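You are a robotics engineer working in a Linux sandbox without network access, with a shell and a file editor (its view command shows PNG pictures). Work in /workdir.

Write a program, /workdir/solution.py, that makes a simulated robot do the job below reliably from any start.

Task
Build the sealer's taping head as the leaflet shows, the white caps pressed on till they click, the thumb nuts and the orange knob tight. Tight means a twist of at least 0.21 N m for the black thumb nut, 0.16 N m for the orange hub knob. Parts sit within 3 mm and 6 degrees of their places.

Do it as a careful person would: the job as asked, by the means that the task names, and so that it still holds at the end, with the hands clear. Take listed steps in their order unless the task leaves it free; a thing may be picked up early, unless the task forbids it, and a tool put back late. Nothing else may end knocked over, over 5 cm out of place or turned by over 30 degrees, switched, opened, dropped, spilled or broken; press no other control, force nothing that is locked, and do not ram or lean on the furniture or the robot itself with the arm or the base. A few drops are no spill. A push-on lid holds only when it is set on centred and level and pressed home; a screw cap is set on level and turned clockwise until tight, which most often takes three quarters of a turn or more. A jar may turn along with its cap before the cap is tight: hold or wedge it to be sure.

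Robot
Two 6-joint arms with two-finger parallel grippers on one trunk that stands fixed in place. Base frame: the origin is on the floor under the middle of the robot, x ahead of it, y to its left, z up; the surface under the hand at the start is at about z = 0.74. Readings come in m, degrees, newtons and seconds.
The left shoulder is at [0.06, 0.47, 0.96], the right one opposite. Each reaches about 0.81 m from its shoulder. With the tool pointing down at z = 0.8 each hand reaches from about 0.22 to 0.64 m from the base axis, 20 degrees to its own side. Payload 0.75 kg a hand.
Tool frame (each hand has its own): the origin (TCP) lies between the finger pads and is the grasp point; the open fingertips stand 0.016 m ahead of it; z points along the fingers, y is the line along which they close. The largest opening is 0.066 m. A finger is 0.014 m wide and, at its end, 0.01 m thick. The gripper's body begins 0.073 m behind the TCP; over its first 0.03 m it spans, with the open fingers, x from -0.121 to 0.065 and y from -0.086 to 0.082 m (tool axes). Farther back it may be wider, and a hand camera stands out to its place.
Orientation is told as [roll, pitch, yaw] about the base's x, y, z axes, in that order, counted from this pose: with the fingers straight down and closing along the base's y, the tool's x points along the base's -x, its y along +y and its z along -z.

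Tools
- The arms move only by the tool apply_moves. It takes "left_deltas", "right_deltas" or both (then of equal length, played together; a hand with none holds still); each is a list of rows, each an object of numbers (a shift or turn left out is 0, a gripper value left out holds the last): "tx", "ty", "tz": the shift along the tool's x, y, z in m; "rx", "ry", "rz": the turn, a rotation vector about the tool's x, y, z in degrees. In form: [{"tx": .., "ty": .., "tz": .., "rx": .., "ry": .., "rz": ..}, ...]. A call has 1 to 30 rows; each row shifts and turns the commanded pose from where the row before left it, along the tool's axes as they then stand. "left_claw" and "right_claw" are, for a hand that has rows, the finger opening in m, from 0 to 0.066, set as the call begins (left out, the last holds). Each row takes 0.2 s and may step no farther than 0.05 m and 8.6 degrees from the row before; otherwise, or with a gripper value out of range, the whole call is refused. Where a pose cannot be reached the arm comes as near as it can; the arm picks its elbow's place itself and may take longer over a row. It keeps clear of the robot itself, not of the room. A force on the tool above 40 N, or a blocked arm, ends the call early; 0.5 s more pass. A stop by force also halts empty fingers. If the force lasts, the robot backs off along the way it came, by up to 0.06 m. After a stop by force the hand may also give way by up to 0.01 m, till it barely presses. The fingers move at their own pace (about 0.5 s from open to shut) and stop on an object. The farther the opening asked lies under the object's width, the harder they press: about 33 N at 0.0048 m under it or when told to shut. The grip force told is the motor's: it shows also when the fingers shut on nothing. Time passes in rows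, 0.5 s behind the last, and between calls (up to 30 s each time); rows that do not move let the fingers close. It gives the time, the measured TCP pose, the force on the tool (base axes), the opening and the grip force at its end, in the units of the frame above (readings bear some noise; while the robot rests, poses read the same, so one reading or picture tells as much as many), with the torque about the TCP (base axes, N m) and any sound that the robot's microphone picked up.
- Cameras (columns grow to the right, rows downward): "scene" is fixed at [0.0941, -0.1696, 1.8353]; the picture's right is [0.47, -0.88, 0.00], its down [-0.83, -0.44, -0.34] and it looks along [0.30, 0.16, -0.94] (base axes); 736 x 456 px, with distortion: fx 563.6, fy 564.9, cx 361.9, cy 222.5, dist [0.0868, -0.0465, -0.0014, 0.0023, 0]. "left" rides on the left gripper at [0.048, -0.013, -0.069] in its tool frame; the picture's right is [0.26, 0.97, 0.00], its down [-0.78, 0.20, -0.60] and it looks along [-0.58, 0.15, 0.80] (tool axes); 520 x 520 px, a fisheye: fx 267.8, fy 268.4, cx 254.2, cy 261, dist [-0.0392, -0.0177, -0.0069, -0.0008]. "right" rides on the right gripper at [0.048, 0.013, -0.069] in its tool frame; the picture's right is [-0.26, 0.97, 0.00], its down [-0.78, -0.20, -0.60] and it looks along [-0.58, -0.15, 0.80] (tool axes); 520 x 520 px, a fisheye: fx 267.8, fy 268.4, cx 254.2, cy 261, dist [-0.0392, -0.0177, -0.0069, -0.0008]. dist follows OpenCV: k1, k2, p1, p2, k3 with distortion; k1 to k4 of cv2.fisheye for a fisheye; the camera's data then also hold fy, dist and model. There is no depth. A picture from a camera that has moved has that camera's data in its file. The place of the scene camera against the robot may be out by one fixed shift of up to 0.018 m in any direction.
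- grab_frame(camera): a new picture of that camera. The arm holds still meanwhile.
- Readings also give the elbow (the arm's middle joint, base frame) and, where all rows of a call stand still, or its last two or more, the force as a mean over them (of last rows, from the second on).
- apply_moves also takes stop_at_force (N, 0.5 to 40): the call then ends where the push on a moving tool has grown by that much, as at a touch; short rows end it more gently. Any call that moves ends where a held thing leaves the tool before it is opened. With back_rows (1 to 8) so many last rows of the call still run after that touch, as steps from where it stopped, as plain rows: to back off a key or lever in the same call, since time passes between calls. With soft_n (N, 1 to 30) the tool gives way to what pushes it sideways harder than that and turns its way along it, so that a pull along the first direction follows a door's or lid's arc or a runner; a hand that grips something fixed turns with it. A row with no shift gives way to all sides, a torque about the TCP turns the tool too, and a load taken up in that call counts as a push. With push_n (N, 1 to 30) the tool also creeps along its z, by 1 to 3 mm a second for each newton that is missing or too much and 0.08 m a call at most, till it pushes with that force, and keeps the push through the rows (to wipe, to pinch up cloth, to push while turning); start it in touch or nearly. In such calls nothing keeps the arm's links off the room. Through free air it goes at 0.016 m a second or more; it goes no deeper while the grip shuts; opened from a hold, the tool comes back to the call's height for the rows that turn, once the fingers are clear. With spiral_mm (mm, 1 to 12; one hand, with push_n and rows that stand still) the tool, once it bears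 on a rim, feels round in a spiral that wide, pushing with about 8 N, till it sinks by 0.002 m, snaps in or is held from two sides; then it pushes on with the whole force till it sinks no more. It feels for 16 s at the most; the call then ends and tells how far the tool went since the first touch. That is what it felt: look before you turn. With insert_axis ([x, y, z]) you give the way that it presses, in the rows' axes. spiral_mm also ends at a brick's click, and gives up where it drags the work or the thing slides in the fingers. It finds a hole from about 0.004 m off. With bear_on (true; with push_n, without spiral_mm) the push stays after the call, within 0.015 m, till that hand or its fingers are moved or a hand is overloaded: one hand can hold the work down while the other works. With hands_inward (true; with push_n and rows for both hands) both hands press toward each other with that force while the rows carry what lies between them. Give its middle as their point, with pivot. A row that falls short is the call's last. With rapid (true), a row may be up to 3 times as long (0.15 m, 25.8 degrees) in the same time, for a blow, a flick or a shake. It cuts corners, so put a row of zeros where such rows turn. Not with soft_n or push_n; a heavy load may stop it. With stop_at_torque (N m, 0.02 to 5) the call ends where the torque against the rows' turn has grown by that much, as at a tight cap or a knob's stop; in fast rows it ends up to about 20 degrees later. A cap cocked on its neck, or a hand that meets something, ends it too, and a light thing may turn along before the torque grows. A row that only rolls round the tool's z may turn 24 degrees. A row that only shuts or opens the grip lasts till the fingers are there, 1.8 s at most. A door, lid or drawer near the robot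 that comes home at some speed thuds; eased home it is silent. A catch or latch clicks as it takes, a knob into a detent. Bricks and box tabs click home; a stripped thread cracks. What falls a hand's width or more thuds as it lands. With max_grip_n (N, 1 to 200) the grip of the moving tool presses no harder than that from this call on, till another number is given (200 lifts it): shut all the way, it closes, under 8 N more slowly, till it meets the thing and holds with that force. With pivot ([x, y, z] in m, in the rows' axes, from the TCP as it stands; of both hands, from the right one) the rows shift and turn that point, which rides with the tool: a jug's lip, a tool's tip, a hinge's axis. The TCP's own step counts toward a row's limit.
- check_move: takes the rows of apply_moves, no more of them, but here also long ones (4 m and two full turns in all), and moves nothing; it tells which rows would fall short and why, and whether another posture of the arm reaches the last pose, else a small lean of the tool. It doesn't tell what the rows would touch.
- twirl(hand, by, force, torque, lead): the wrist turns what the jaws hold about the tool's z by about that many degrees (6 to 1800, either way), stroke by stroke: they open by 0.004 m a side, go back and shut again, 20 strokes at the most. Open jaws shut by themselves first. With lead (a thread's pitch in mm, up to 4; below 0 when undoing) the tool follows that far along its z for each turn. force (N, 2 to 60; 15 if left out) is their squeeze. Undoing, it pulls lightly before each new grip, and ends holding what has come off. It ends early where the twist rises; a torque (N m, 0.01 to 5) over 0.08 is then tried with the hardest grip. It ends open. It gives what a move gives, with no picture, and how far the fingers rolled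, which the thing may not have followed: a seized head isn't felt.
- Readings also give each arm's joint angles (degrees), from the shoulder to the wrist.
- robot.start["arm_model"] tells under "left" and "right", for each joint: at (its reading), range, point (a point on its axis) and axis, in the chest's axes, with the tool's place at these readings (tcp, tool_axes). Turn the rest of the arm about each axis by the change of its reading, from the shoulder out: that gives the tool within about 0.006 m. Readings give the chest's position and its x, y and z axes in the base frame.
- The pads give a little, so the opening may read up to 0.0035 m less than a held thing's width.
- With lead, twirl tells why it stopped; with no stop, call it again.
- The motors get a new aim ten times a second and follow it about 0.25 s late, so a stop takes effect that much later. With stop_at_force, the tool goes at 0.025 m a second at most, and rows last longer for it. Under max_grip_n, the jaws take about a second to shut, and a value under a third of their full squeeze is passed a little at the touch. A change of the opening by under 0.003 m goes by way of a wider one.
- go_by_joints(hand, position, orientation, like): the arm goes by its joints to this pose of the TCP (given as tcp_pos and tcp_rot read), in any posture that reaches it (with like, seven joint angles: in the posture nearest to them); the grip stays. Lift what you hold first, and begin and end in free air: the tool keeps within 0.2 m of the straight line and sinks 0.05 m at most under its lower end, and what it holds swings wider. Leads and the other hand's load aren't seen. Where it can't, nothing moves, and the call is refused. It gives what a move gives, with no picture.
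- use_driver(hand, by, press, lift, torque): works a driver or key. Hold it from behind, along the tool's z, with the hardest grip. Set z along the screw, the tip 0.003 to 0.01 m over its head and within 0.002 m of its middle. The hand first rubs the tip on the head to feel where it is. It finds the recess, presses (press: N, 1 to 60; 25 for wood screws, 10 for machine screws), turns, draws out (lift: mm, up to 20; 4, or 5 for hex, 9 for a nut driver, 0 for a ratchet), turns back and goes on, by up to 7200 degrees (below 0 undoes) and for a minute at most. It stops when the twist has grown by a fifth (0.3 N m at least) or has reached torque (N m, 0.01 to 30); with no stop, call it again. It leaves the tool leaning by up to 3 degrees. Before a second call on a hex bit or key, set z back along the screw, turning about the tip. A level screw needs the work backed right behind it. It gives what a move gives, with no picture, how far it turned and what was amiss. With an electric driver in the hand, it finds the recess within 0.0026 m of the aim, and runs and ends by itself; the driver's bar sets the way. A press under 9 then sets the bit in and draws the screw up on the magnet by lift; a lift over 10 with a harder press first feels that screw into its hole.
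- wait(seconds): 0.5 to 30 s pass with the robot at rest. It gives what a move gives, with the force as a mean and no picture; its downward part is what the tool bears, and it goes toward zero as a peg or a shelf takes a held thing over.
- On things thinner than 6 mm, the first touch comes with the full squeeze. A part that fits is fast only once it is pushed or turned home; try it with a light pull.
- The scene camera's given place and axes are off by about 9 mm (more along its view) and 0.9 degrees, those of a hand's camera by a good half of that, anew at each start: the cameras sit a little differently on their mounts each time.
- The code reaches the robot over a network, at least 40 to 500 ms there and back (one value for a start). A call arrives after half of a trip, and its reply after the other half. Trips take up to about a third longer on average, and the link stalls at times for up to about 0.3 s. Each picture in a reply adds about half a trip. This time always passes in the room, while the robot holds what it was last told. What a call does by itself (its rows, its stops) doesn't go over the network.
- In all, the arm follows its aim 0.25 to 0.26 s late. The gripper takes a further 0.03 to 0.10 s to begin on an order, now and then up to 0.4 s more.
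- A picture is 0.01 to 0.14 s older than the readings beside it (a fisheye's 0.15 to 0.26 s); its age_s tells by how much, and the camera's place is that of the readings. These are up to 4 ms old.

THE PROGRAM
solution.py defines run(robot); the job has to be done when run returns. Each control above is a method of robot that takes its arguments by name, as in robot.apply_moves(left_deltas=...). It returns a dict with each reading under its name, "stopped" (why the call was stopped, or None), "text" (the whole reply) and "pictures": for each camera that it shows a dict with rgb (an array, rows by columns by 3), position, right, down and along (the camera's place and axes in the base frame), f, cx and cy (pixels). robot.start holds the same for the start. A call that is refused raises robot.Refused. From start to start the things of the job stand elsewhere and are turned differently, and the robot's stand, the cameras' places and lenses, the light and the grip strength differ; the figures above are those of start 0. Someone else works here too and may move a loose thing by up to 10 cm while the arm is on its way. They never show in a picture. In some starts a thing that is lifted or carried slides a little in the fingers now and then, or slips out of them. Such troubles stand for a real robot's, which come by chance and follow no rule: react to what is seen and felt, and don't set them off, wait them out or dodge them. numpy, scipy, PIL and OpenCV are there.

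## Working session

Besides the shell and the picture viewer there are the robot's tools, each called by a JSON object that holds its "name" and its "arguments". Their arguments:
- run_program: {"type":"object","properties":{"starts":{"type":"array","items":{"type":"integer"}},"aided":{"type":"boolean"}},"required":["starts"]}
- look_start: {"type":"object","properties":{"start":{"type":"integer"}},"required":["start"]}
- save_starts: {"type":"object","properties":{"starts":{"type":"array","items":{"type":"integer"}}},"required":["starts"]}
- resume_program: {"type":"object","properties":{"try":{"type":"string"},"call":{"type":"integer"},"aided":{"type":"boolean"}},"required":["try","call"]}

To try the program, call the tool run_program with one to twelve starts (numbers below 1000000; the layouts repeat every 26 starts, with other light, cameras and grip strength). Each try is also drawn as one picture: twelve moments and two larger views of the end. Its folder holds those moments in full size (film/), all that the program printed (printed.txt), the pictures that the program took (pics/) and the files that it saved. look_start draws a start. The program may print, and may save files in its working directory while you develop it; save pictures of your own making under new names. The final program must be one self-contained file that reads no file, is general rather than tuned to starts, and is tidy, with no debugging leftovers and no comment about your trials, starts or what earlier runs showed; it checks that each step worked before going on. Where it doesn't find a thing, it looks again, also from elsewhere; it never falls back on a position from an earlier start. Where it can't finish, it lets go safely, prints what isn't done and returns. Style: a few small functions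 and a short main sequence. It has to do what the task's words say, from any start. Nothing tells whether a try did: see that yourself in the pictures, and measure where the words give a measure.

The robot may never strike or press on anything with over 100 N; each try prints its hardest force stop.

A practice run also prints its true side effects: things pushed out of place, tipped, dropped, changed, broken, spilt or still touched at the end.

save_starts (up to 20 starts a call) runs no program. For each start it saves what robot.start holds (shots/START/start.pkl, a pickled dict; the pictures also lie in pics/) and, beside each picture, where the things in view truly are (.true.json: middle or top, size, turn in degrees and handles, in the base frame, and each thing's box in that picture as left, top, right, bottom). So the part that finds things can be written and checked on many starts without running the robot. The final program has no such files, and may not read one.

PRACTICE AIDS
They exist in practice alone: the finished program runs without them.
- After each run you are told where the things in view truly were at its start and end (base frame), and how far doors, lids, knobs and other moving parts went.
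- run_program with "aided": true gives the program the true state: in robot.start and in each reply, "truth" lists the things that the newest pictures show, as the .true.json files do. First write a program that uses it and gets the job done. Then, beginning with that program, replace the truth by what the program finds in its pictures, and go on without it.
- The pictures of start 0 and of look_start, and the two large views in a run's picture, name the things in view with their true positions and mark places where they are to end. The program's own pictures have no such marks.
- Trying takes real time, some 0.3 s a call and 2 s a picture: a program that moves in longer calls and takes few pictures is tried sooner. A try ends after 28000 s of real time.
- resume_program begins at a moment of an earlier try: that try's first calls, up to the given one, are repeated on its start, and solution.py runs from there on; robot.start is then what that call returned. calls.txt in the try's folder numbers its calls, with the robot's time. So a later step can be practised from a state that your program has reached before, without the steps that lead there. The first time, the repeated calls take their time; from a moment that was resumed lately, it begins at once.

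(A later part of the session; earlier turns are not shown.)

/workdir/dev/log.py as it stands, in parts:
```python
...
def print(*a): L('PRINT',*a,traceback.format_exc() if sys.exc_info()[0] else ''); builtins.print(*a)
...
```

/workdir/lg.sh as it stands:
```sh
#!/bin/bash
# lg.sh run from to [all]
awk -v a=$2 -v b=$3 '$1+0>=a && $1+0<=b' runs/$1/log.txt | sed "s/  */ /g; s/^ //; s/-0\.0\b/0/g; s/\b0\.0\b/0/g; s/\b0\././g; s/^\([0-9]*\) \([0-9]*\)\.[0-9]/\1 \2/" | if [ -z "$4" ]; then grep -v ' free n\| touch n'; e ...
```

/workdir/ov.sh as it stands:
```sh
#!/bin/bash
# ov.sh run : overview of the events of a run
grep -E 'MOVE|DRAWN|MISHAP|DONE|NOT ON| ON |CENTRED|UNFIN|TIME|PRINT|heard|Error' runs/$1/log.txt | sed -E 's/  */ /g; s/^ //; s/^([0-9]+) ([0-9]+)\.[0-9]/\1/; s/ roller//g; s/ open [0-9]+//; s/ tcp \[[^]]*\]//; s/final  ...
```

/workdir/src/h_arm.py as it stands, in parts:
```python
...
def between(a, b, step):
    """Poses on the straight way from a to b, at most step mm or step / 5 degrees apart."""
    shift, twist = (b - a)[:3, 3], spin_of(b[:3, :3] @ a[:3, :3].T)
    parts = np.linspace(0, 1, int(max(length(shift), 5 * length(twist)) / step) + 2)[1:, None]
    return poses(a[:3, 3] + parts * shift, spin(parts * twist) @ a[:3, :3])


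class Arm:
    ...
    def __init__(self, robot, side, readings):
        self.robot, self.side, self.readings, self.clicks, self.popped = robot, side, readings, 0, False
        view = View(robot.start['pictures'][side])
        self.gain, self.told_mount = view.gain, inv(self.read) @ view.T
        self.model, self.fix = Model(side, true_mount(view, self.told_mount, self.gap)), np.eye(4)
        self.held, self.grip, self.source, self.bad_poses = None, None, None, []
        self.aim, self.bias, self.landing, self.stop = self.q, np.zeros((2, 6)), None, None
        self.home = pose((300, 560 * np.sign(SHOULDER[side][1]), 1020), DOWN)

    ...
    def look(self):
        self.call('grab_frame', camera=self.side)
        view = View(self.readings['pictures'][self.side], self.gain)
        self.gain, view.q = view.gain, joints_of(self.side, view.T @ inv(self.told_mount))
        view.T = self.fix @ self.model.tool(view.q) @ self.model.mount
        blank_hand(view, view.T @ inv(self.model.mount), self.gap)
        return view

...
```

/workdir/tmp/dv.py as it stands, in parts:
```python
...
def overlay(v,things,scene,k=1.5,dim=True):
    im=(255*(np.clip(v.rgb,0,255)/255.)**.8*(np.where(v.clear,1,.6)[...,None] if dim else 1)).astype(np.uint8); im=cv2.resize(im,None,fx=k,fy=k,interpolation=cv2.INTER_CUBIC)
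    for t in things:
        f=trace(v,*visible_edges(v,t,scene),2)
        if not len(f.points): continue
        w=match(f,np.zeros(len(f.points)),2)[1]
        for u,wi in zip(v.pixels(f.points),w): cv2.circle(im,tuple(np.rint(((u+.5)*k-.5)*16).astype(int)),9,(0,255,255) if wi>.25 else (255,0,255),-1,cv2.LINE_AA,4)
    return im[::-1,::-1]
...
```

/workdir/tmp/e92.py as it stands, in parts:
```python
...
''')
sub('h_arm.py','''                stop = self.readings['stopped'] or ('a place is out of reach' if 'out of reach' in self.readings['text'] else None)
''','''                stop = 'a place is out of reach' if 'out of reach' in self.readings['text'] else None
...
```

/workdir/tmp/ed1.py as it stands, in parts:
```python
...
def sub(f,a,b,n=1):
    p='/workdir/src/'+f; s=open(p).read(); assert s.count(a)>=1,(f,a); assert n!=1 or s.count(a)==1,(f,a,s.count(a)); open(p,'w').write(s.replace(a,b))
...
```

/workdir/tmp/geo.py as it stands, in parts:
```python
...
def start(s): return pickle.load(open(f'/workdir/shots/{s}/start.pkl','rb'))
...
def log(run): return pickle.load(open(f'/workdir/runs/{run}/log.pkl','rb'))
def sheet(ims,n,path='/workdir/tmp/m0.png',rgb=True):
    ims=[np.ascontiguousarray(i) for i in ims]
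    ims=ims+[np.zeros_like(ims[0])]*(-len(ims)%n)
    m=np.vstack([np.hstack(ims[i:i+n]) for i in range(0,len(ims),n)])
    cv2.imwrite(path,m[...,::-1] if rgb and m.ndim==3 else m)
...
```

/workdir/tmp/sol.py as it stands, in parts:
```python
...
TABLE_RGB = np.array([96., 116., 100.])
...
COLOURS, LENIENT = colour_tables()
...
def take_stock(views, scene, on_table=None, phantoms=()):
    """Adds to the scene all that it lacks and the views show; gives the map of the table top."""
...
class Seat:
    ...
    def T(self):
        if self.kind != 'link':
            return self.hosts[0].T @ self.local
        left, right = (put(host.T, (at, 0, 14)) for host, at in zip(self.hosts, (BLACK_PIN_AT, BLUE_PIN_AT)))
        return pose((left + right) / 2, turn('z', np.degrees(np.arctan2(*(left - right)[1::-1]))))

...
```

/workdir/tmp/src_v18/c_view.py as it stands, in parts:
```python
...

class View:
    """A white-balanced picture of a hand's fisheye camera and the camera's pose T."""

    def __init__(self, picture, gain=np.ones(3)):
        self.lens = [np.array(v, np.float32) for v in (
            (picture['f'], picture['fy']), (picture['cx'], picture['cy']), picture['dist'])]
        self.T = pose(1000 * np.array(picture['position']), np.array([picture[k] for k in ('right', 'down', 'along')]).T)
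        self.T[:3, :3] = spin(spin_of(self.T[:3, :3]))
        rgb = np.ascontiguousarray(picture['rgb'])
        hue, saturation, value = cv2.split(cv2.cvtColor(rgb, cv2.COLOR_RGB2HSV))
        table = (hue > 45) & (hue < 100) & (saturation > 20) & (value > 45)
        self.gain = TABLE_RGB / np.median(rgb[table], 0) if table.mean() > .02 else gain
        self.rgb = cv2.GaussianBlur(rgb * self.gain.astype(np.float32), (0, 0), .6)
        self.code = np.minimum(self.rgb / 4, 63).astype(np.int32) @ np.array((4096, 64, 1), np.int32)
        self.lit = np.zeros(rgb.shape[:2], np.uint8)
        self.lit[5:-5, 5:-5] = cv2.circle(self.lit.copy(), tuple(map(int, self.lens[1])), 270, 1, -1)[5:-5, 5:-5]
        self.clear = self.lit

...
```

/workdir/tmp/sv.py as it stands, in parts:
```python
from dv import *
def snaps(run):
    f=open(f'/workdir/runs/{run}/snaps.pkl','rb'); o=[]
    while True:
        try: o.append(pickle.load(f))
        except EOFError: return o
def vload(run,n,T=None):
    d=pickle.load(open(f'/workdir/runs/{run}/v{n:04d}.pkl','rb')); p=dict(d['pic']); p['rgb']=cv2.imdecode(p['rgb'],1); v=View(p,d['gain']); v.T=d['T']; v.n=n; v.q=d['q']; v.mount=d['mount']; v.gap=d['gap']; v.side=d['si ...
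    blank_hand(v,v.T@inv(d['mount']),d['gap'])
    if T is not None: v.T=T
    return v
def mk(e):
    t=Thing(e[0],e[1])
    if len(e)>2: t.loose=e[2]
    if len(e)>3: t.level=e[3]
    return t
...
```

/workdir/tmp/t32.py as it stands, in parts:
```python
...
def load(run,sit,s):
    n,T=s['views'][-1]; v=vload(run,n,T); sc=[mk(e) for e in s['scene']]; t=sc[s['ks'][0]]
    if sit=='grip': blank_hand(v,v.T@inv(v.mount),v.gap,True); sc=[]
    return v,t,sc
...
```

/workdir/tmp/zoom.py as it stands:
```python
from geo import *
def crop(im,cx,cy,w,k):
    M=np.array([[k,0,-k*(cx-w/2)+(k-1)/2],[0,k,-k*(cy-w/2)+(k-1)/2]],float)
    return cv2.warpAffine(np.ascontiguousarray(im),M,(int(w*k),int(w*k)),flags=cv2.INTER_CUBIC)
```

```bash
cd /workdir; W=200 ./lg.sh 025_start115 0 64 | grep -v "cam v" | cut -c1-900; grep "stock" runs/025_start115/log.txt | cut -c1-1100; W=130 ./ov.sh 025_start115
```

```text
63 145 stock 20s 7 cover(472 338 773 t0L s0.59) black arm(284 112 773 t0L s0.50) blue arm(460 127 773 t0L s0.49) link(543 267 761 t0L s0.51) rack(518 332 748 t0L s0.61) cap(647 126 748 t75 s0.25)
63 145 MOVE black arm(284 112 773 t0L s0.50) left cost .4 open 40 tilt 0>0 tcp [1.0 -1.7 46.0] final [364.2 0 756.0]
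File "solution.py", line 2163, in run
fit_part(bench, seat)
~~~~~~~~^^^^^^^^^^^^^
File "solution.py", line 2185, in new
r=old(*a,**k)
File "solution.py", line 2118, in fit_part
move = next_move(bench, seat, cleared)
File "solution.py", line 2185, in new
r=old(*a,**k)
File "solution.py", line 2051, in next_move
move = min((plan(bench, thing, seat) for thing in bench.loose(seat.kind)),
~~~~~~~~~~~^^^^^^^^^^^
File "solution.py", line 1677, in loose
raise Unfinished(f'no {kind} was found')
<run_path>.Unfinished: no red roller was found

  63  145.7 stock 20s 7 cover(472 338 773 t0L s0.59) black arm(284 112 773 t0L s0.50) blue arm(460 127 773 t0L s0.49) link(543 267 761 t0L s0.51) rack(518 332 748 t0L s0.61) cap(647 126 748 t75 s0.25)
 249  561.2 stock 11s 7 
 311  715.4 stock 10s 8 cap(662 132 759 t90L s0.24)

63 MOVE black arm(284 112 773 t0L s0.50) l c0 0>0  | 91 DONE black arm
91 MOVE blue arm(460 127 773 t0L s0.49) l c2 -0>0 via [276 84 740]
109 MOVE blue arm(256 120 773 t0L s1.00) r c0 10>10  | 136 DONE blue arm | 152 CENTRED 0 -0.2
152 MOVE link(543 267 761 t0L s0.51) l c1 -15>-15  | 188 DONE link | 311 PRINT Not finished: no red was found. Not fitted: red, black, cap, cap, white, brass, white, tube, tube, tube, cover, nut, nut
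```

View /workdir/runs/025_start115/film.png

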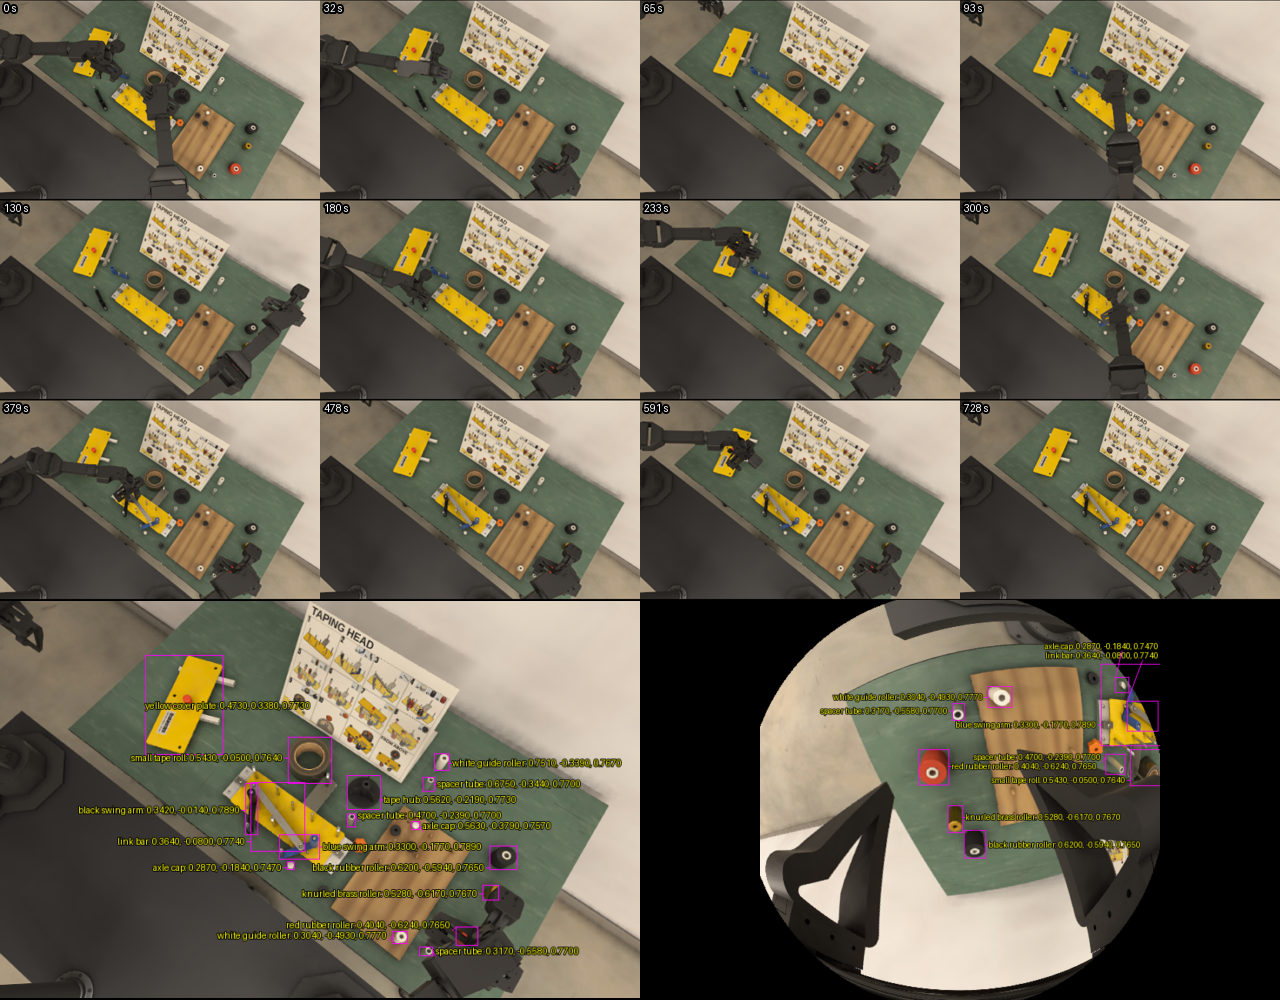

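```bash
cd /workdir/tmp; cat > t83.py <<'E'
from sv import *
import glob
for f in sorted(glob.glob('../runs/025_start115/v00[0-6]*.pkl')):
    n=int(f[-8:-4]); v=vload('025_start115',n); d=pickle.load(open(f,'rb')); rgb=cv2.imdecode(d['pic']['rgb'],1)
    h,s,val=cv2.split(cv2.cvtColor(rgb,cv2.COLOR_RGB2HSV)); t=(h>45)&(h<100)&(s>20)&(val>45)
    print(n,v.side[0],v.gain.round(2),'%.3f'%t.mean(),'green %.2f'%COLOURS['green'][v.code].mean())
E
python3 t83.py; python3 sv.py 025_start115 .75 18r 22r 26r 48r 56r 62r 35r 39r
```

```text
4 l [0.9  0.94 0.98] 0.263 green 0.27
6 l [0.9  0.94 0.99] 0.189 green 0.20
8 l [0.85 0.89 0.93] 0.270 green 0.28
10 l [0.83 0.87 0.91] 0.205 green 0.21
12 l [0.93 0.97 1.03] 0.214 green 0.22
14 l [0.87 0.91 0.96] 0.221 green 0.23
16 l [0.9  0.94 0.99] 0.259 green 0.27
18 l [0.91 0.94 1.  ] 0.256 green 0.26
20 l [0.97 1.01 1.06] 0.213 green 0.22
22 l [0.91 0.94 0.99] 0.212 green 0.22
24 l [0.87 0.91 0.95] 0.120 green 0.12
26 l [0.79 0.83 0.87] 0.110 green 0.12
28 l [0.85 0.88 0.93] 0.214 green 0.22
30 l [0.91 0.96 1.01] 0.232 green 0.24
32 l [0.83 0.88 0.91] 0.123 green 0.13
35 r [1. 1. 1.] 0.000 green 0.00
37 r [1. 1. 1.] 0.001 green 0.00
39 r [1. 1. 1.] 0.000 green 0.00
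41 r [1. 1. 1.] 0.000 green 0.00
43 r [1. 1. 1.] 0.000 green 0.00
45 r [1. 1. 1.] 0.001 green 0.00
47 r [1. 1. 1.] 0.000 green 0.00
49 r [1. 1. 1.] 0.000 green 0.00
51 r [1. 1. 1.] 0.000 green 0.00
53 r [1. 1. 1.] 0.000 green 0.00
55 r [1. 1. 1.] 0.000 green 0.00
57 r [1. 1. 1.] 0.000 green 0.00
59 r [1. 1. 1.] 0.000 green 0.00
61 r [1. 1. 1.] 0.000 green 0.00
63 r [1. 1. 1.] 0.000 green 0.00
66 l [0.93 0.97 1.02] 0.247 green 0.26
68 l [0.97 1.01 1.05] 0.279 green 0.29Traceback (most recent call last):
  File "/workdir/tmp/sv.py", line 25, in <module>
    v,sc,th=state(run,int(a.rstrip('r'))); im=overlay(v,[] if a[-1]=='r' else th,sc,k,False).copy(); cv2.putText(im,a,(5,20),0,.6,(255,255,0),2); ims.append(im)
            ~~~~~^^^^^^^^^^^^^^^^^^^^^^^^
  File "/workdir/tmp/sv.py", line 19, in state
    if not S: return vload(run,n),[],[]
                     ~~~~~^^^^^^^
  File "/workdir/tmp/sv.py", line 8, in vload
    d=pickle.load(open(f'/workdir/runs/{run}/v{n:04d}.pkl','rb')); p=dict(d['pic']); p['rgb']=cv2.imdecode(p['rgb'],1); v=View(p,d['gain']); v.T=d['T']; v.n=n; v.q=d['q']; v.mount=d['mount']; v.gap=d['gap']; v.side=d['side']
                  ~~~~^^^^^^^^^^^^^^^^^^^^^^^^^^^^^^^^^^^^^^^^^^
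FileNotFoundError: [Errno 2] No such file or directory: '/workdir/runs/025_start115/v0048.pkl'
```

View /workdir/tmp/m0.png

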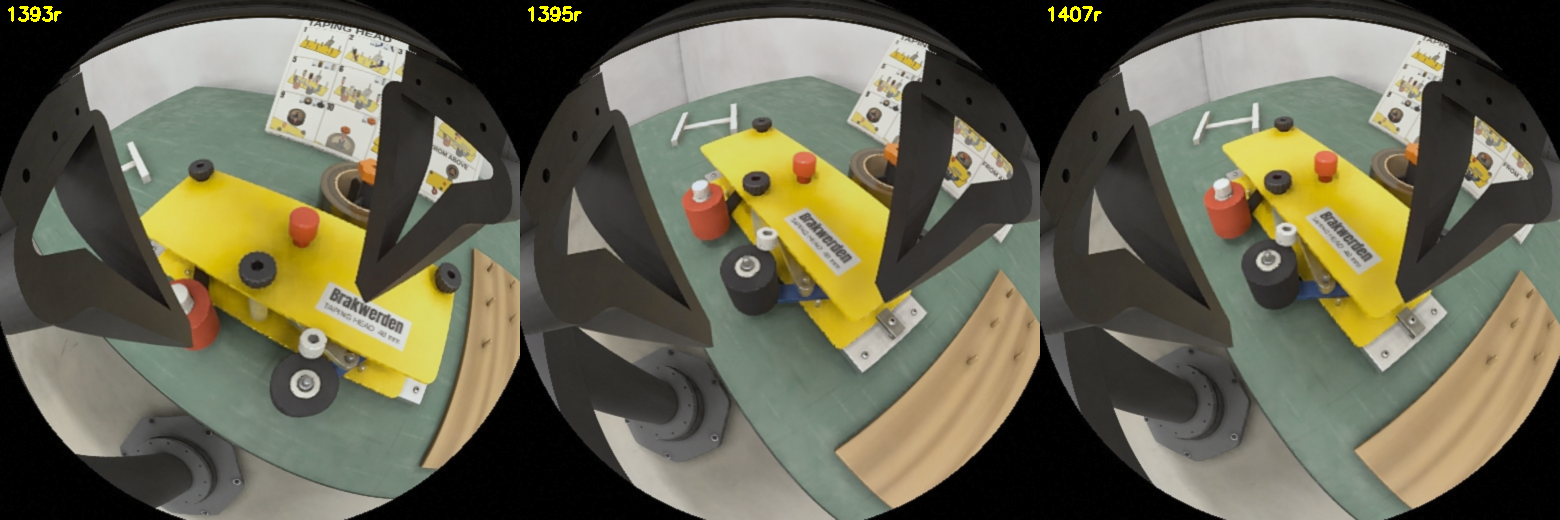

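```bash
cd /workdir/tmp; python3 sv.py 025_start115 .75 18r 22r 26r 35r 39r 49r 55r 61r; ls ../shots | tr '\n' ' '; cat > t84.py <<'E'
from sv import *
import glob,os
rows=[]
for r in sorted(glob.glob('../runs/*')):
    fs=sorted(glob.glob(r+'/v00[0-6]*.pkl'))
    if len(fs)<25: continue
    G={}
    for f in fs[::3]:
        d=pickle.load(open(f,'rb'))
        if 'gain' in d: G.setdefault(d['side'],[]).append(TABLE_RGB/d['gain'])
    for s,g in G.items():
        c=np.median(g,0); h=cv2.cvtColor(np.float32(c)[None,None],cv2.COLOR_RGB2HSV)[0,0]; rows.append((os.path.basename(r).split('start')[1],s[0],*c,h[0]/2,h[1]*255))
rows=sorted({r[:2]:r for r in rows}.values(),key=lambda r:r[5])
for r in rows[:12]+rows[-8:]: print(r[:2],np.round(r[2:]))
print(len(rows)); a=np.array([r[2:] for r in rows]); print(np.percentile(a,(0,10,50,90,100),0).round())
print(np.percentile(np.log(a[:,[0,2]]/a[:,[1]]),(0,10,50,90,100),0).round(3))
E
python3 t84.py
```

```text
0 1 10 11 12 13 14 15 16 17 18 19 2 20 21 22 23 24 25 26 27 3 4 5 6 7 8 9 ('5', 'r') [110. 126.  97.  47.  59.]
('32', 'l') [88. 99. 80. 47. 48.]
('41', 'l') [ 96. 109.  87.  48.  51.]
('22', 'r') [124. 142. 112.  48.  54.]
('5', 'l') [ 98. 113.  89.  48.  54.]
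('66', 'r') [84. 95. 77. 48. 48.]
('66', 'l') [124. 141. 114.  49.  49.]
('17', 'r') [113. 132. 102.  49.  58.]
('9', 'r') [81. 92. 75. 49. 47.]
('1', 'l') [ 96. 110.  89.  50.  49.]
('55', 'r') [ 87. 100.  81.  51.  48.]
('55', 'l') [83. 98. 76. 51. 55.]
('61', 'l') [ 89. 113. 101.  75.  54.]
('64', 'r') [71. 89. 80. 75. 52.]
('10', 'l') [ 96. 122. 109.  75.  54.]
('25', 'r') [ 87. 111.  99.  75.  55.]
('15', 'l') [ 80. 101.  91.  76.  53.]
('11', 'r') [ 93. 115. 106.  78.  49.]
('57', 'r') [77. 99. 91. 79. 57.]
('15', 'r') [ 82. 106.  98.  80.  58.]
84
[[ 62.  72.  61.  47.  36.]
 [ 76.  92.  76.  50.  40.]
 [ 92. 110.  92.  62.  46.]
 [108. 127. 108.  74.  54.]
 [128. 152. 129.  80.  59.]]
[[-0.26 -0.26]
 [-0.23 -0.21]
 [-0.18 -0.16]
 [-0.14 -0.11]
 [-0.11 -0.08]]
```

View /workdir/tmp/m0.png

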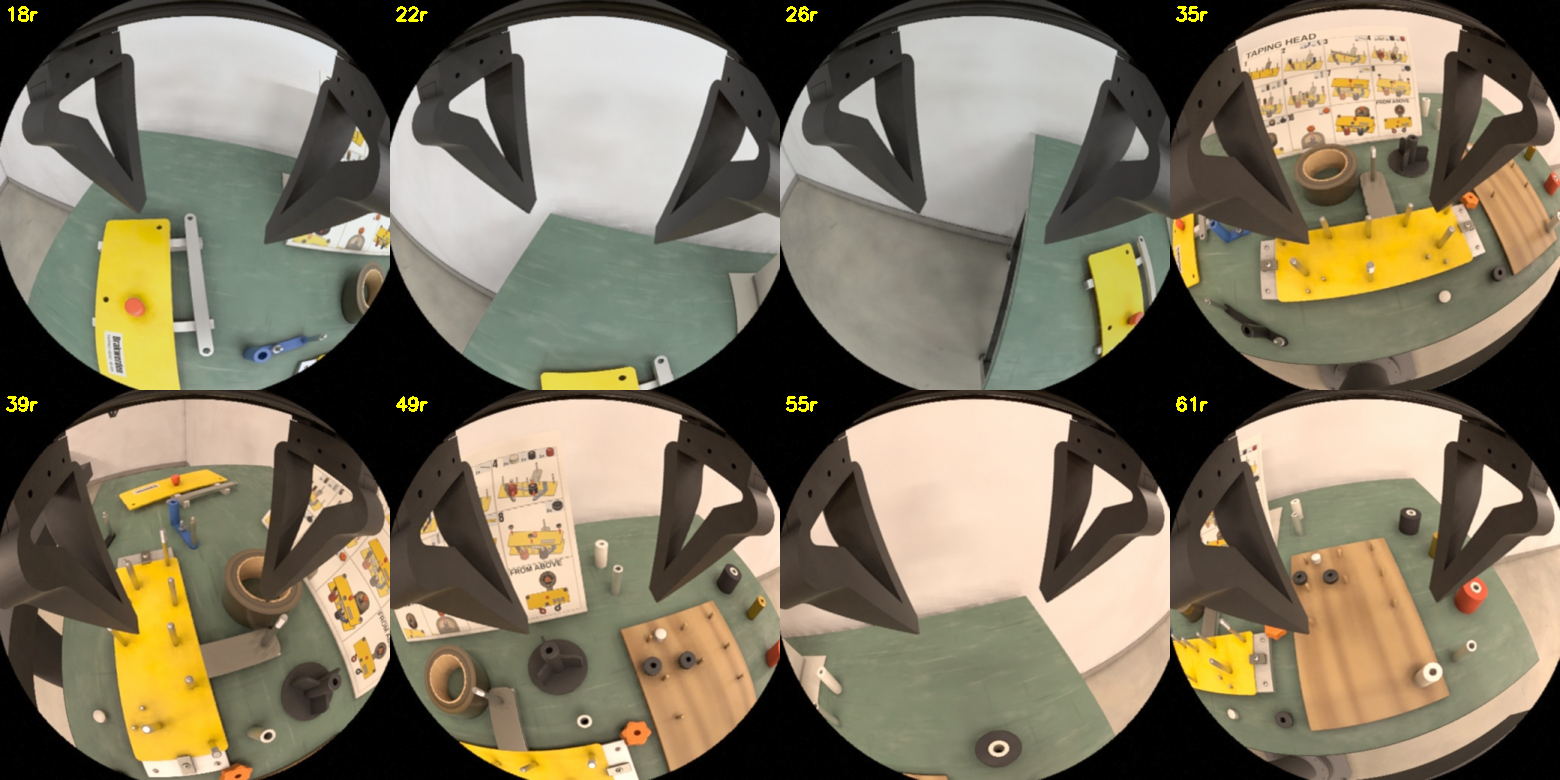

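{"name": "save_starts", "arguments": {"starts": [900,901,902,903,904,905,906,907,908,909,910,911,912,913,914,915,916,917,918,919]}}

```text
shots/900: start.pkl, pics/000_scene.true.json, pics/000_right.true.json, pics/000_left.true.json
shots/901: start.pkl, pics/000_scene.true.json, pics/000_right.true.json, pics/000_left.true.json
shots/902: start.pkl, pics/000_scene.true.json, pics/000_right.true.json, pics/000_left.true.json
shots/903: start.pkl, pics/000_scene.true.json, pics/000_right.true.json, pics/000_left.true.json
shots/904: start.pkl, pics/000_scene.true.json, pics/000_right.true.json, pics/000_left.true.json
shots/905: start.pkl, pics/000_scene.true.json, pics/000_right.true.json, pics/000_left.true.json
shots/906: start.pkl, pics/000_scene.true.json, pics/000_right.true.json, pics/000_left.true.json
shots/907: start.pkl, pics/000_scene.true.json, pics/000_right.true.json, pics/000_left.true.json
shots/908: start.pkl, pics/000_scene.true.json, pics/000_right.true.json, pics/000_left.true.json
shots/909: start.pkl, pics/000_scene.true.json, pics/000_right.true.json, pics/000_left.true.json
shots/910: start.pkl, pics/000_scene.true.json, pics/000_right.true.json, pics/000_left.true.json
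shots/911: start.pkl, pics/000_scene.true.json, pics/000_right.true.json, pics/000_left.true.json
shots/912: start.pkl, pics/000_scene.true.json, pics/000_right.true.json, pics/000_left.true.json
shots/913: start.pkl, pics/000_scene.true.json, pics/000_right.true.json, pics/000_left.true.json
shots/914: start.pkl, pics/000_scene.true.json, pics/000_right.true.json, pics/000_left.true.json
shots/915: start.pkl, pics/000_scene.true.json, pics/000_right.true.json, pics/000_left.true.json
shots/916: start.pkl, pics/000_scene.true.json, pics/000_right.true.json, pics/000_left.true.json
shots/917: start.pkl, pics/000_scene.true.json, pics/000_right.true.json, pics/000_left.true.json
shots/918: start.pkl, pics/000_scene.true.json, pics/000_right.true.json, pics/000_left.true.json
shots/919: start.pkl, pics/000_scene.true.json, pics/000_right.true.json, pics/000_left.true.json
```

{"name": "save_starts", "arguments": {"starts": [920,921,922,923,924,925,926,927,928,929,930,931,932,933,934,935,936,937,938,939]}}

```text
shots/920: start.pkl, pics/000_scene.true.json, pics/000_right.true.json, pics/000_left.true.json
shots/921: start.pkl, pics/000_scene.true.json, pics/000_right.true.json, pics/000_left.true.json
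shots/922: start.pkl, pics/000_scene.true.json, pics/000_right.true.json, pics/000_left.true.json
shots/923: start.pkl, pics/000_scene.true.json, pics/000_right.true.json, pics/000_left.true.json
shots/924: start.pkl, pics/000_scene.true.json, pics/000_right.true.json, pics/000_left.true.json
shots/925: start.pkl, pics/000_scene.true.json, pics/000_right.true.json, pics/000_left.true.json
shots/926: start.pkl, pics/000_scene.true.json, pics/000_right.true.json, pics/000_left.true.json
shots/927: start.pkl, pics/000_scene.true.json, pics/000_right.true.json, pics/000_left.true.json
shots/928: start.pkl, pics/000_scene.true.json, pics/000_right.true.json, pics/000_left.true.json
shots/929: start.pkl, pics/000_scene.true.json, pics/000_right.true.json, pics/000_left.true.json
shots/930: start.pkl, pics/000_scene.true.json, pics/000_right.true.json, pics/000_left.true.json
shots/931: start.pkl, pics/000_scene.true.json, pics/000_right.true.json, pics/000_left.true.json
shots/932: start.pkl, pics/000_scene.true.json, pics/000_right.true.json, pics/000_left.true.json
shots/933: start.pkl, pics/000_scene.true.json, pics/000_right.true.json, pics/000_left.true.json
shots/934: start.pkl, pics/000_scene.true.json, pics/000_right.true.json, pics/000_left.true.json
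shots/935: start.pkl, pics/000_scene.true.json, pics/000_right.true.json, pics/000_left.true.json
shots/936: start.pkl, pics/000_scene.true.json, pics/000_right.true.json, pics/000_left.true.json
shots/937: start.pkl, pics/000_scene.true.json, pics/000_right.true.json, pics/000_left.true.json
shots/938: start.pkl, pics/000_scene.true.json, pics/000_right.true.json, pics/000_left.true.json
shots/939: start.pkl, pics/000_scene.true.json, pics/000_right.true.json, pics/000_left.true.json
```

{"name": "save_starts", "arguments": {"starts": [940,941,942,943,944,945,946,947,948,949,950,951,952,953,954,955,956,957,958,115]}}

```text
shots/940: start.pkl, pics/000_scene.true.json, pics/000_right.true.json, pics/000_left.true.json
shots/941: start.pkl, pics/000_scene.true.json, pics/000_right.true.json, pics/000_left.true.json
shots/942: start.pkl, pics/000_scene.true.json, pics/000_right.true.json, pics/000_left.true.json
shots/943: start.pkl, pics/000_scene.true.json, pics/000_right.true.json, pics/000_left.true.json
shots/944: start.pkl, pics/000_scene.true.json, pics/000_right.true.json, pics/000_left.true.json
shots/945: start.pkl, pics/000_scene.true.json, pics/000_right.true.json, pics/000_left.true.json
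shots/946: start.pkl, pics/000_scene.true.json, pics/000_right.true.json, pics/000_left.true.json
shots/947: start.pkl, pics/000_scene.true.json, pics/000_right.true.json, pics/000_left.true.json
shots/948: start.pkl, pics/000_scene.true.json, pics/000_right.true.json, pics/000_left.true.json
shots/949: start.pkl, pics/000_scene.true.json, pics/000_right.true.json, pics/000_left.true.json
shots/950: start.pkl, pics/000_scene.true.json, pics/000_right.true.json, pics/000_left.true.json
shots/951: start.pkl, pics/000_scene.true.json, pics/000_right.true.json, pics/000_left.true.json
shots/952: start.pkl, pics/000_scene.true.json, pics/000_right.true.json, pics/000_left.true.json
shots/953: start.pkl, pics/000_scene.true.json, pics/000_right.true.json, pics/000_left.true.json
shots/954: start.pkl, pics/000_scene.true.json, pics/000_right.true.json, pics/000_left.true.json
shots/955: start.pkl, pics/000_scene.true.json, pics/000_right.true.json, pics/000_left.true.json
shots/956: start.pkl, pics/000_scene.true.json, pics/000_right.true.json, pics/000_left.true.json
shots/957: start.pkl, pics/000_scene.true.json, pics/000_right.true.json, pics/000_left.true.json
shots/958: start.pkl, pics/000_scene.true.json, pics/000_right.true.json, pics/000_left.true.json
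shots/115: start.pkl, pics/000_scene.true.json, pics/000_right.true.json, pics/000_left.true.json
```

```bash
cd /workdir; for s in 129 126 128; do echo == $s; W=110 ./ov.sh 025_start$s; done
```

```text
== 129

63 MOVE black arm(447 135 773 t0L s0.51) l c0 15>15  | 91 DONE black arm
91 MOVE blue arm(605 146 773 t0L s0.50) l c4 -30>-30 via [372 3 740]
112 MOVE blue arm(353 -33 773 t0L s1.00) r c0 -0>0  | 139 DONE blue arm | 143 CENTRED -0 -0.7
143 MOVE link(489 242 762 t0L s0.48) l c6 -0>0 via [344 0 740]
160 MOVE link(345 -1 744 t0L s1.00) r c2 5>5  | 197 DONE link
197 MOVE red(756 -385 765 t0L s0.76) r c2 40>40  | 249 DONE red
249 MOVE nut(365 -136 748 t0L s0.59) r c0 15>15 via [352 36 740]
263 MOVE black(472 -625 764 t0L s0.69) r c0 0>0  | 296 DONE black
296 MOVE cap(534 -578 746 t0L s0.55) r c0 0>0  | 317 ON cap | 326 heard: snap | 328 DONE cap
328 MOVE cap(660 -550 746 t0L s0.61) r c1 20>20  | 355 ON cap | 364 heard: snap | 366 DONE cap | 396 CENTRED -1 1.1
396 MOVE white(398 -311 767 t0L s0.66) r c0 -20>-20  | 429 DONE white
429 MOVE brass(399 -489 776 t0L s0.55) r c0 -5>-5  | 455 DONE brass
455 MOVE white(562 -453 777 t0L s0.68) r c0 0>0  | 482 DONE white
482 MOVE tube(458 -265 781 t0L s0.50) r c1 35>35  | 510 DONE tube
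510 MOVE tube(544 -397 780 t0L s0.43) r c0 0>0  | 542 DONE tube
542 MOVE tube(403 -591 770 t0L s0.41) r c0 0>0  | 567 DONE tube
567 MOVE cover(539 347 774 t0L s0.61) l c13 -0>0 via [380 144 740]
584 MOVE roll(630 -13 764 t0L s0.50) r c21 45>45 via [468 -660 740]
617 MOVE cover(380 145 757 t0L s1.00) r c11 45>45  | 641 MISHAP stopped in row 6 (right hand): the arm was blocked; the commanded pose is now the measured one < fo
654 MOVE cover(379 146 757 t0L s1.00) r c12 50>50 
658 MOVE cover(375 141 757 t1L s1.00) r c11 45>45  | 694 DONE cover
694 MOVE nut(352 36 748 t0L s1.00) l c0 20>20  | 717 ON nut | 982 DONE nut
982 MOVE nut(387 -363 757 t0L s0.59) r c0 0>0  | 1022 ON nut | 1108 DONE nut
1108 MOVE nut(659 -289 748 t0L s0.59) r c0 15>15  | 1128 ON nut | 1254 DONE nut
1254 MOVE hub(652 -204 772 t0L s0.39) r c0 25>25  | 1281 DONE hub
1281 MOVE roll(468 -663 764 t0L s1.00) r c2 30>30  | 1304 DONE roll
1304 MOVE knob(375 -245 750 t0L s0.50) r c1 25>25  | 1328 ON knob | 1487 DONE knob | 1505 CENTRED -0 0.6 | 1505 PRINT The taping head is built. 
== 126

63 MOVE nut(327 95 748 t0L s0.51) l c0 0>0 via [300 44 740]
78 MOVE black arm(383 248 773 t0L s0.48) l c0 0>0  | 102 DONE black arm
102 MOVE blue arm(529 284 773 t0L s0.50) l c0 -20>-20  | 140 DONE blue arm | 158 CENTRED 0 -0.1
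158 MOVE link(385 353 761 t0L s0.42) l c0 -10>-10  | 179 DONE link
179 MOVE red(744 -315 765 t0L s0.74) r c2 40>40  | 231 DONE red
231 MOVE black(444 -150 769 t12 s0.65) r c0 -7>5  | 268 DONE black
268 MOVE cap(418 -211 756 t0L s0.53) r c1 20>20  | 296 ON cap | 306 heard: snap | 308 DONE cap
308 MOVE cap(287 -210 746 t0L s0.45) r c0 0>0  | 390 ON cap | 401 heard: snap | 403 DONE cap | 422 CENTRED 0 0.9
422 MOVE white(345 -256 777 t0L s0.56) r c2 40>40  | 447 DONE white
447 MOVE brass(641 -418 753 t90L s0.47) r c7 -25>65  | 473 DONE brass
473 MOVE white(415 -446 767 t0L s0.59) r c0 15>15  | 501 DONE white
501 MOVE tube(640 -224 780 t0L s0.44) r c2 20>20 via [296 84 740]
521 MOVE tube(295 84 770 t0L s1.00) l c0 -0>0  | 553 DONE tube
553 MOVE tube(319 -459 770 t0L s0.41) r c0 -5>-5  | 584 DONE tube
584 MOVE tube(764 -425 770 t0L s0.38) r c2 -40>-40  | 623 DONE tube
623 MOVE cover(351 540 770 t10 s0.60) l c0 -10>0  | 665 DONE cover
665 MOVE nut(300 45 748 t0L s1.00) l c0 15>15  | 684 ON nut | 770 DONE nut
770 MOVE nut(331 -159 748 t0L s0.45) r c0 0>0  | 796 ON nut | 900 DONE nut
900 MOVE nut(337 -80 748 t0L s0.52) r c0 15>15  | 922 ON nut | 1008 DONE nut
1008 MOVE hub(565 -84 772 t0L s0.40) r c2 40>40  | 1038 DONE hub
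1038 MOVE roll(579 153 764 t0L s0.52) l c4 40>40  | 1062 DONE roll
1062 MOVE knob(471 -302 760 t0L s0.46) r c3 45>45  | 1090 ON knob | 1251 DONE knob | 1282 CENTRED -0 0.5 | 1282 PRINT The taping head is built. 
== 128

63 MOVE black arm(361 62 772 t0L s0.41) l c0 -0>0  | 94 DONE black arm
94 MOVE blue arm(530 164 772 t0L s0.50) l c2 -0>0 via [283 8 740]
112 MOVE blue arm(304 43 773 t0L s1.00) r c0 -0>0  | 139 DONE blue arm | 143 CENTRED 0 0.0
143 MOVE link(470 255 760 t0L s0.49) l c1 15>15  | 178 DONE link
178 MOVE red(662 -453 771 t15 s0.67) r c0 10>25  | 184 MISHAP the red is not where it was < approach
194 MOVE red(715 -538 764 t90L s0.58) r c2 -40>50  | 219 DONE red
219 MOVE black(466 -507 765 t0L s0.64) r c0 0>0  | 248 DONE black
248 MOVE cap(605 -473 756 t0L s0.60) r c0 -0>0  | 274 ON cap | 291 heard: snap | 294 DONE cap
294 MOVE cap(370 -225 746 t0L s0.43) r c1 0>0  | 319 ON cap | 327 heard: snap | 329 DONE cap | 360 CENTRED -1 0.2
360 MOVE white(480 -358 777 t0L s0.62) r c0 -20>-20  | 385 DONE white
385 MOVE brass(676 -333 766 t0L s0.64) r c0 20>20  | 410 DONE brass
410 MOVE white(378 -530 767 t0L s0.64) r c0 -0>0  | 435 DONE white
435 MOVE tube(334 -226 770 t0L s0.43) r c1 35>35  | 463 DONE tube
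463 MOVE tube(466 -293 780 t0L s0.44) r c0 -0>0  | 490 DONE tube
490 MOVE tube(629 -392 780 t0L s0.47) r c0 5>5  | 520 DONE tube
520 MOVE knob(493 -207 755 t37 s0.43) r c3 10>40 via [300 -188 740]
538 MOVE cover(442 424 772 t6 s0.58) l c2 46>40  | 561 DONE cover
561 MOVE nut(496 -414 758 t0L s0.64) r c1 35>35  | 588 ON nut | 678 DONE nut
678 MOVE nut(687 -393 748 t0L s0.56) r c0 15>15  | 700 ON nut | 778 DONE nut
778 MOVE nut(590 -264 748 t0L s0.44) r c1 5>5  | 818 ON nut | 900 DONE nut
900 MOVE roll(581 5 764 t0L s0.48) l c9 45>45 via [308 200 740]
926 MOVE hub(607 -172 772 t0L s0.39) r c0 20>20  | 950 DONE hub
950 MOVE roll(310 199 764 t0L s1.00) l c4 -0>0 via [308 92 740]
968 MOVE roll(309 92 764 t0L s1.00) r c2 25>25  | 995 DONE roll
995 MOVE knob(301 -188 750 t0L s1.00) r c0 20>20  | 1021 ON knob | 1137 DONE knob | 1141 CENTRED -0 0.0 | 1141 PRINT The taping head is built. 
```

```bash
cd /workdir; ls runs/025_start115 | head -3; ls runs/025_start115/pics 2>/dev/null | wc -l; ls shots | wc -l; grep -n "table = \|self.gain" src/c_view.py
```

```text
calls.txt
film
film.png
236
88
52:        table = (hue > 45) & (hue < 100) & (saturation > 20) & (value > 45)
53:        self.gain = TABLE_RGB / np.median(rgb[table], 0) if table.mean() > .02 else gain
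54:        self.rgb = cv2.GaussianBlur(rgb * self.gain.astype(np.float32), (0, 0), .6)
```

```bash
cd /workdir/tmp; cat > t85.py <<'E'
from dv import *
import glob
np.set_printoptions(precision=2,suppress=True,linewidth=200)
def table_colour(rgb):
    px=cv2.resize(rgb,None,fx=.25,fy=.25,interpolation=cv2.INTER_AREA).reshape(-1,3).astype(np.float32)
    px=px[px.min(1)>35]; r,b=np.log(px[:,[0,2]]/px[:,[1]]).T
    m=(abs(r-b)<.42)&(r+b<-.17)
    c0=np.median(px[m],0)
    for k in range(3):
        c=np.median(px[m],0); rc,bc=np.log(c[[0,2]]/c[1]); m=np.hypot(r-rc,b-bc)<.06
    return c0,c,m.sum()/130**2,r,b,px
if __name__=='__main__':
  rows=[]
  for f in sorted(glob.glob('../shots/*/start.pkl')):
    st=pickle.load(open(f,'rb')); s=int(f.split('/')[-2])
    for side in('left','right'):
        rgb=np.ascontiguousarray(st['pictures'][side]['rgb']); c0,c,share,r,b,px=table_colour(rgb)
        h,sa,va=cv2.split(cv2.cvtColor(rgb,cv2.COLOR_RGB2HSV)); t=(h>45)&(h<100)&(sa>20)&(va>45); old=np.median(rgb[t],0) if t.mean()>.02 else np.zeros(3)
        rc,bc=np.log(c[[0,2]]/c[1]); rows.append((s,side=='right',*c,rc+bc,rc-bc,share,abs(c0-c).max(),t.mean(),*(old-c)))
  a=np.array(rows); print(len(a)); print(np.percentile(a[:,2:],(0,2,10,50,90,98,100),0))
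  for col in (6,5,3): 
    o=a[np.argsort(a[:,col])]; print('col',col); print(o[:4]); print(o[-5:])
  print('old bad',(a[:,9]<.5*a[:,7]).sum())
E
python3 t85.py
```

```text
176
[[  61.     73.     65.     -0.43   -0.28    0.06    0.      0.   -102.   -108.    -89.  ]
 [  67.5    81.5    69.5    -0.41   -0.17    0.13    0.      0.04   -4.     -3.5    -3.  ]
 [  75.     91.     76.5    -0.38   -0.12    0.14    0.      0.14   -1.     -1.     -1.  ]
 [  91.    109.     93.     -0.35   -0.01    0.16    1.      0.18    0.      0.      0.  ]
 [ 110.    130.5   112.     -0.3     0.09    0.2     2.      0.22    1.      1.      1.  ]
 [ 122.    143.5   119.     -0.29    0.13    0.22    2.      0.25    1.5     2.      2.  ]
 [ 144.    166.    129.     -0.25    0.26    0.23    2.      0.39    8.      4.      3.  ]]
col 6
[[942.     0.    78.   108.   103.    -0.37  -0.28   0.21   2.     0.39   8.     2.     3.  ]
 [958.     1.    75.    97.    90.    -0.33  -0.18   0.16   1.     0.19  -1.     0.    -1.  ]
 [ 15.     1.    86.   111.   103.    -0.33  -0.18   0.15   1.     0.17   0.    -1.    -1.  ]
 [947.     1.    71.    90.    85.    -0.29  -0.18   0.19   0.     0.22   0.     0.     0.  ]]
[[ 949.      0.    104.    116.     91.     -0.35    0.13    0.16    1.      0.06   -1.      1.      0.  ]
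 [ 934.      1.    102.    108.     89.     -0.25    0.14    0.16    1.      0.01 -102.   -108.    -89.  ]
 [   5.      1.    114.    128.     99.     -0.37    0.14    0.14    1.      0.04    1.      4.      3.  ]
 [ 943.      0.     95.    109.     81.     -0.43    0.16    0.16    2.      0.05   -5.     -4.     -3.  ]
 [ 115.      1.    102.    104.     79.     -0.29    0.26    0.18    1.      0.   -102.   -104.    -79.  ]]
col 5
[[943.     0.    95.   109.    81.    -0.43   0.16   0.16   2.     0.05  -5.    -4.    -3.  ]
 [910.     0.    98.   124.   104.    -0.41  -0.06   0.17   1.     0.19  -1.    -1.    -1.  ]
 [928.     1.    88.   114.    98.    -0.41  -0.11   0.14   2.     0.2   -3.    -6.    -3.  ]
 [912.     0.    89.   106.    84.    -0.41   0.06   0.16   1.     0.2    2.     1.     2.  ]]
[[  12.      0.     96.    114.    101.     -0.29   -0.05    0.22    1.      0.24    0.      0.     -1.  ]
 [ 918.      0.     88.    106.     96.     -0.29   -0.09    0.19    1.      0.2    -1.     -1.     -1.  ]
 [ 942.      1.     99.    119.    108.     -0.28   -0.09    0.15    1.      0.16   -1.     -1.     -1.  ]
 [  11.      1.     96.    117.    109.     -0.27   -0.13    0.18    1.      0.21    0.     -1.     -1.  ]
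 [ 934.      1.    102.    108.     89.     -0.25    0.14    0.16    1.      0.01 -102.   -108.    -89.  ]]
col 3
[[904.     1.    61.    73.    65.    -0.3   -0.06   0.17   0.     0.19   0.     0.     0.  ]
 [958.     0.    62.    79.    71.    -0.35  -0.14   0.19   1.     0.22   0.     0.    -1.  ]
 [ 12.     1.    68.    80.    70.    -0.3   -0.03   0.16   1.     0.18   0.     0.     0.  ]
 [ 19.     0.    66.    81.    71.    -0.34  -0.07   0.15   1.     0.17   0.     0.     0.  ]]
[[ 22.     1.   126.   143.   113.    -0.36   0.11   0.16   1.     0.1    0.     1.     1.  ]
 [ 22.     0.   121.   144.   118.    -0.37   0.03   0.17   1.     0.2    1.     1.     0.  ]
 [930.     0.   123.   144.   120.    -0.34   0.02   0.18   1.     0.2    0.     0.     0.  ]
 [ 26.     0.   127.   147.   122.    -0.33   0.04   0.18   2.     0.19   0.     0.     1.  ]
 [943.     1.   144.   166.   129.    -0.39   0.11   0.17   1.     0.13   0.     1.     1.  ]]
old bad 6
```

```bash
cd /workdir/tmp; cat > e93.py <<'E'
from ed1 import *
sub('c_view.py','''class View:
    """A white-balanced picture of a hand's fisheye camera and the camera's pose T."""

    def __init__(self, picture, gain=np.ones(3)):
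''','''def white_balance(rgb, usual_gain, tolerance, last_gain):
    """The gains that give the green table its true colour; the last ones if hardly any of it is in view.

    The table is told by its greenness, and by a warmth that the usual gains bring within the tolerance."""
    pixels = rgb[::2, ::2].reshape(-1, 3)
    red, green, blue = np.log(np.maximum(pixels, 1) * usual_gain).T
    table = (pixels[:, 1] > 45) & (2 * green - red - blue > .17) & (abs(red - blue + .04) < tolerance)
    return TABLE_RGB / np.median(pixels[table], 0) if table.mean() > .02 else last_gain


class View:
    """A white-balanced picture of a hand's fisheye camera and the camera's pose T."""

    def __init__(self, picture, usual_gain, last_gain):
''')
between('c_view.py','        hue, saturation, value = cv2.split(','        self.rgb = cv2.Gauss','''        self.gain = white_balance(rgb, usual_gain, .16, last_gain)
''')
sub('h_arm.py','''        view = View(robot.start['pictures'][side])
        self.gain, self.told_mount = view.gain, inv(self.read) @ view.T
''','''        picture = robot.start['pictures'][side]
        self.usual_gain = white_balance(picture['rgb'], np.ones(3), .45, np.ones(3))
        view = View(picture, self.usual_gain, self.usual_gain)
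        self.gain, self.told_mount = view.gain, inv(self.read) @ view.T
''')
sub('h_arm.py',"view = View(self.readings['pictures'][self.side], self.gain)","view = View(self.readings['pictures'][self.side], self.usual_gain, self.gain)")
E
python3 e93.py; cd ..; python3 build.py; cd tmp; sed -i "s/v=View(p,d\['gain'\]);/v=View(p,*[USUAL.get(d['side'],d['gain'])]*2);/; s/^def snaps(run):/USUAL={}\ndef snaps(run):/" sv.py
cat > t86.py <<'E'
from sv import *
import sv,glob
np.set_printoptions(precision=3,suppress=True,linewidth=200)
for run in('025_start129','025_start128','024_start41','024_start32'):
    usual,last,D={},{},[]
    for f in sorted(glob.glob(f'../runs/{run}/v*.pkl')):
        d=pickle.load(open(f,'rb')); rgb=cv2.imdecode(d['pic']['rgb'],1); s=d['side']
        if s not in usual: last[s]=usual[s]=white_balance(rgb,np.ones(3),.45,np.ones(3))
        last[s]=g=white_balance(rgb,usual[s],.16,last[s]); e=np.log(g/d['gain']); D.append((abs(e[1]),abs(e[0]-e[1]),abs(e[2]-e[1])))
    print(run,len(D),np.percentile(D,(50,95,100),0).T.ravel())
run='025_start115'; st=pickle.load(open('../shots/115/start.pkl','rb'))
for s in('left','right'): sv.USUAL[s]=white_balance(st['pictures'][s]['rgb'],np.ones(3),.45,np.ones(3))
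print(sv.USUAL)
d=pickle.load(open(f'../runs/{run}/stock0063.pkl','rb')); views=[vload(run,n,T) for n,T in d['views']]; scene=[mk(e) for e in d['before']]
take_stock(views,scene); print(len(scene),' '.join('%s(%.0f %.0f %.0f s%.2f)'%(t.kind,*t.centre,t.support) for t in scene))
sheet([overlay(v,[],scene,.75,False) for v in views[15::4]],4)
E
python3 t86.py
```

```text
025_start129 181 [0.    0.013 0.034 0.    0.013 0.026 0.    0.014 0.015]
025_start128 175 [0.    0.01  0.032 0.    0.012 0.022 0.    0.011 0.017]
024_start41 212 [0.009 0.039 0.134 0.007 0.019 0.049 0.003 0.013 0.017]
024_start32 197 [0.    0.058 0.173 0.009 0.035 0.049 0.    0.016 0.024]
{'left': array([0.95 , 0.991, 1.042]), 'right': array([0.941, 1.126, 1.266])}
24 plate(430 -100 786 s0.00) board(428 -426 753 s0.39) leaflet(716 -73 875 s0.49) cover(472 338 773 s0.59) roll(543 -50 764 s0.47) hub(562 -219 773 s0.36) black arm(284 112 773 s0.50) blue arm(460 127 773 s0.49) link(543 267 761 s0.51) rack(518 332 748 s0.61) red roller(402 -625 764 s0.74) black roller(619 -595 764 s0.70) brass roller(526 -618 766 s0.66) knob(431 -295 752 s0.47) white roller(752 -340 767 s0.62) white roller(302 -494 776 s0.55) nut(506 -402 757 s0.65) nut(518 -347 757 s0.62) nut(282 -290 748 s0.47) cap(561 -380 756 s0.54) cap(286 -184 746 s0.51) tube(469 -240 769 s0.47) tube(315 -560 769 s0.45) tube(675 -344 769 s0.43)
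```

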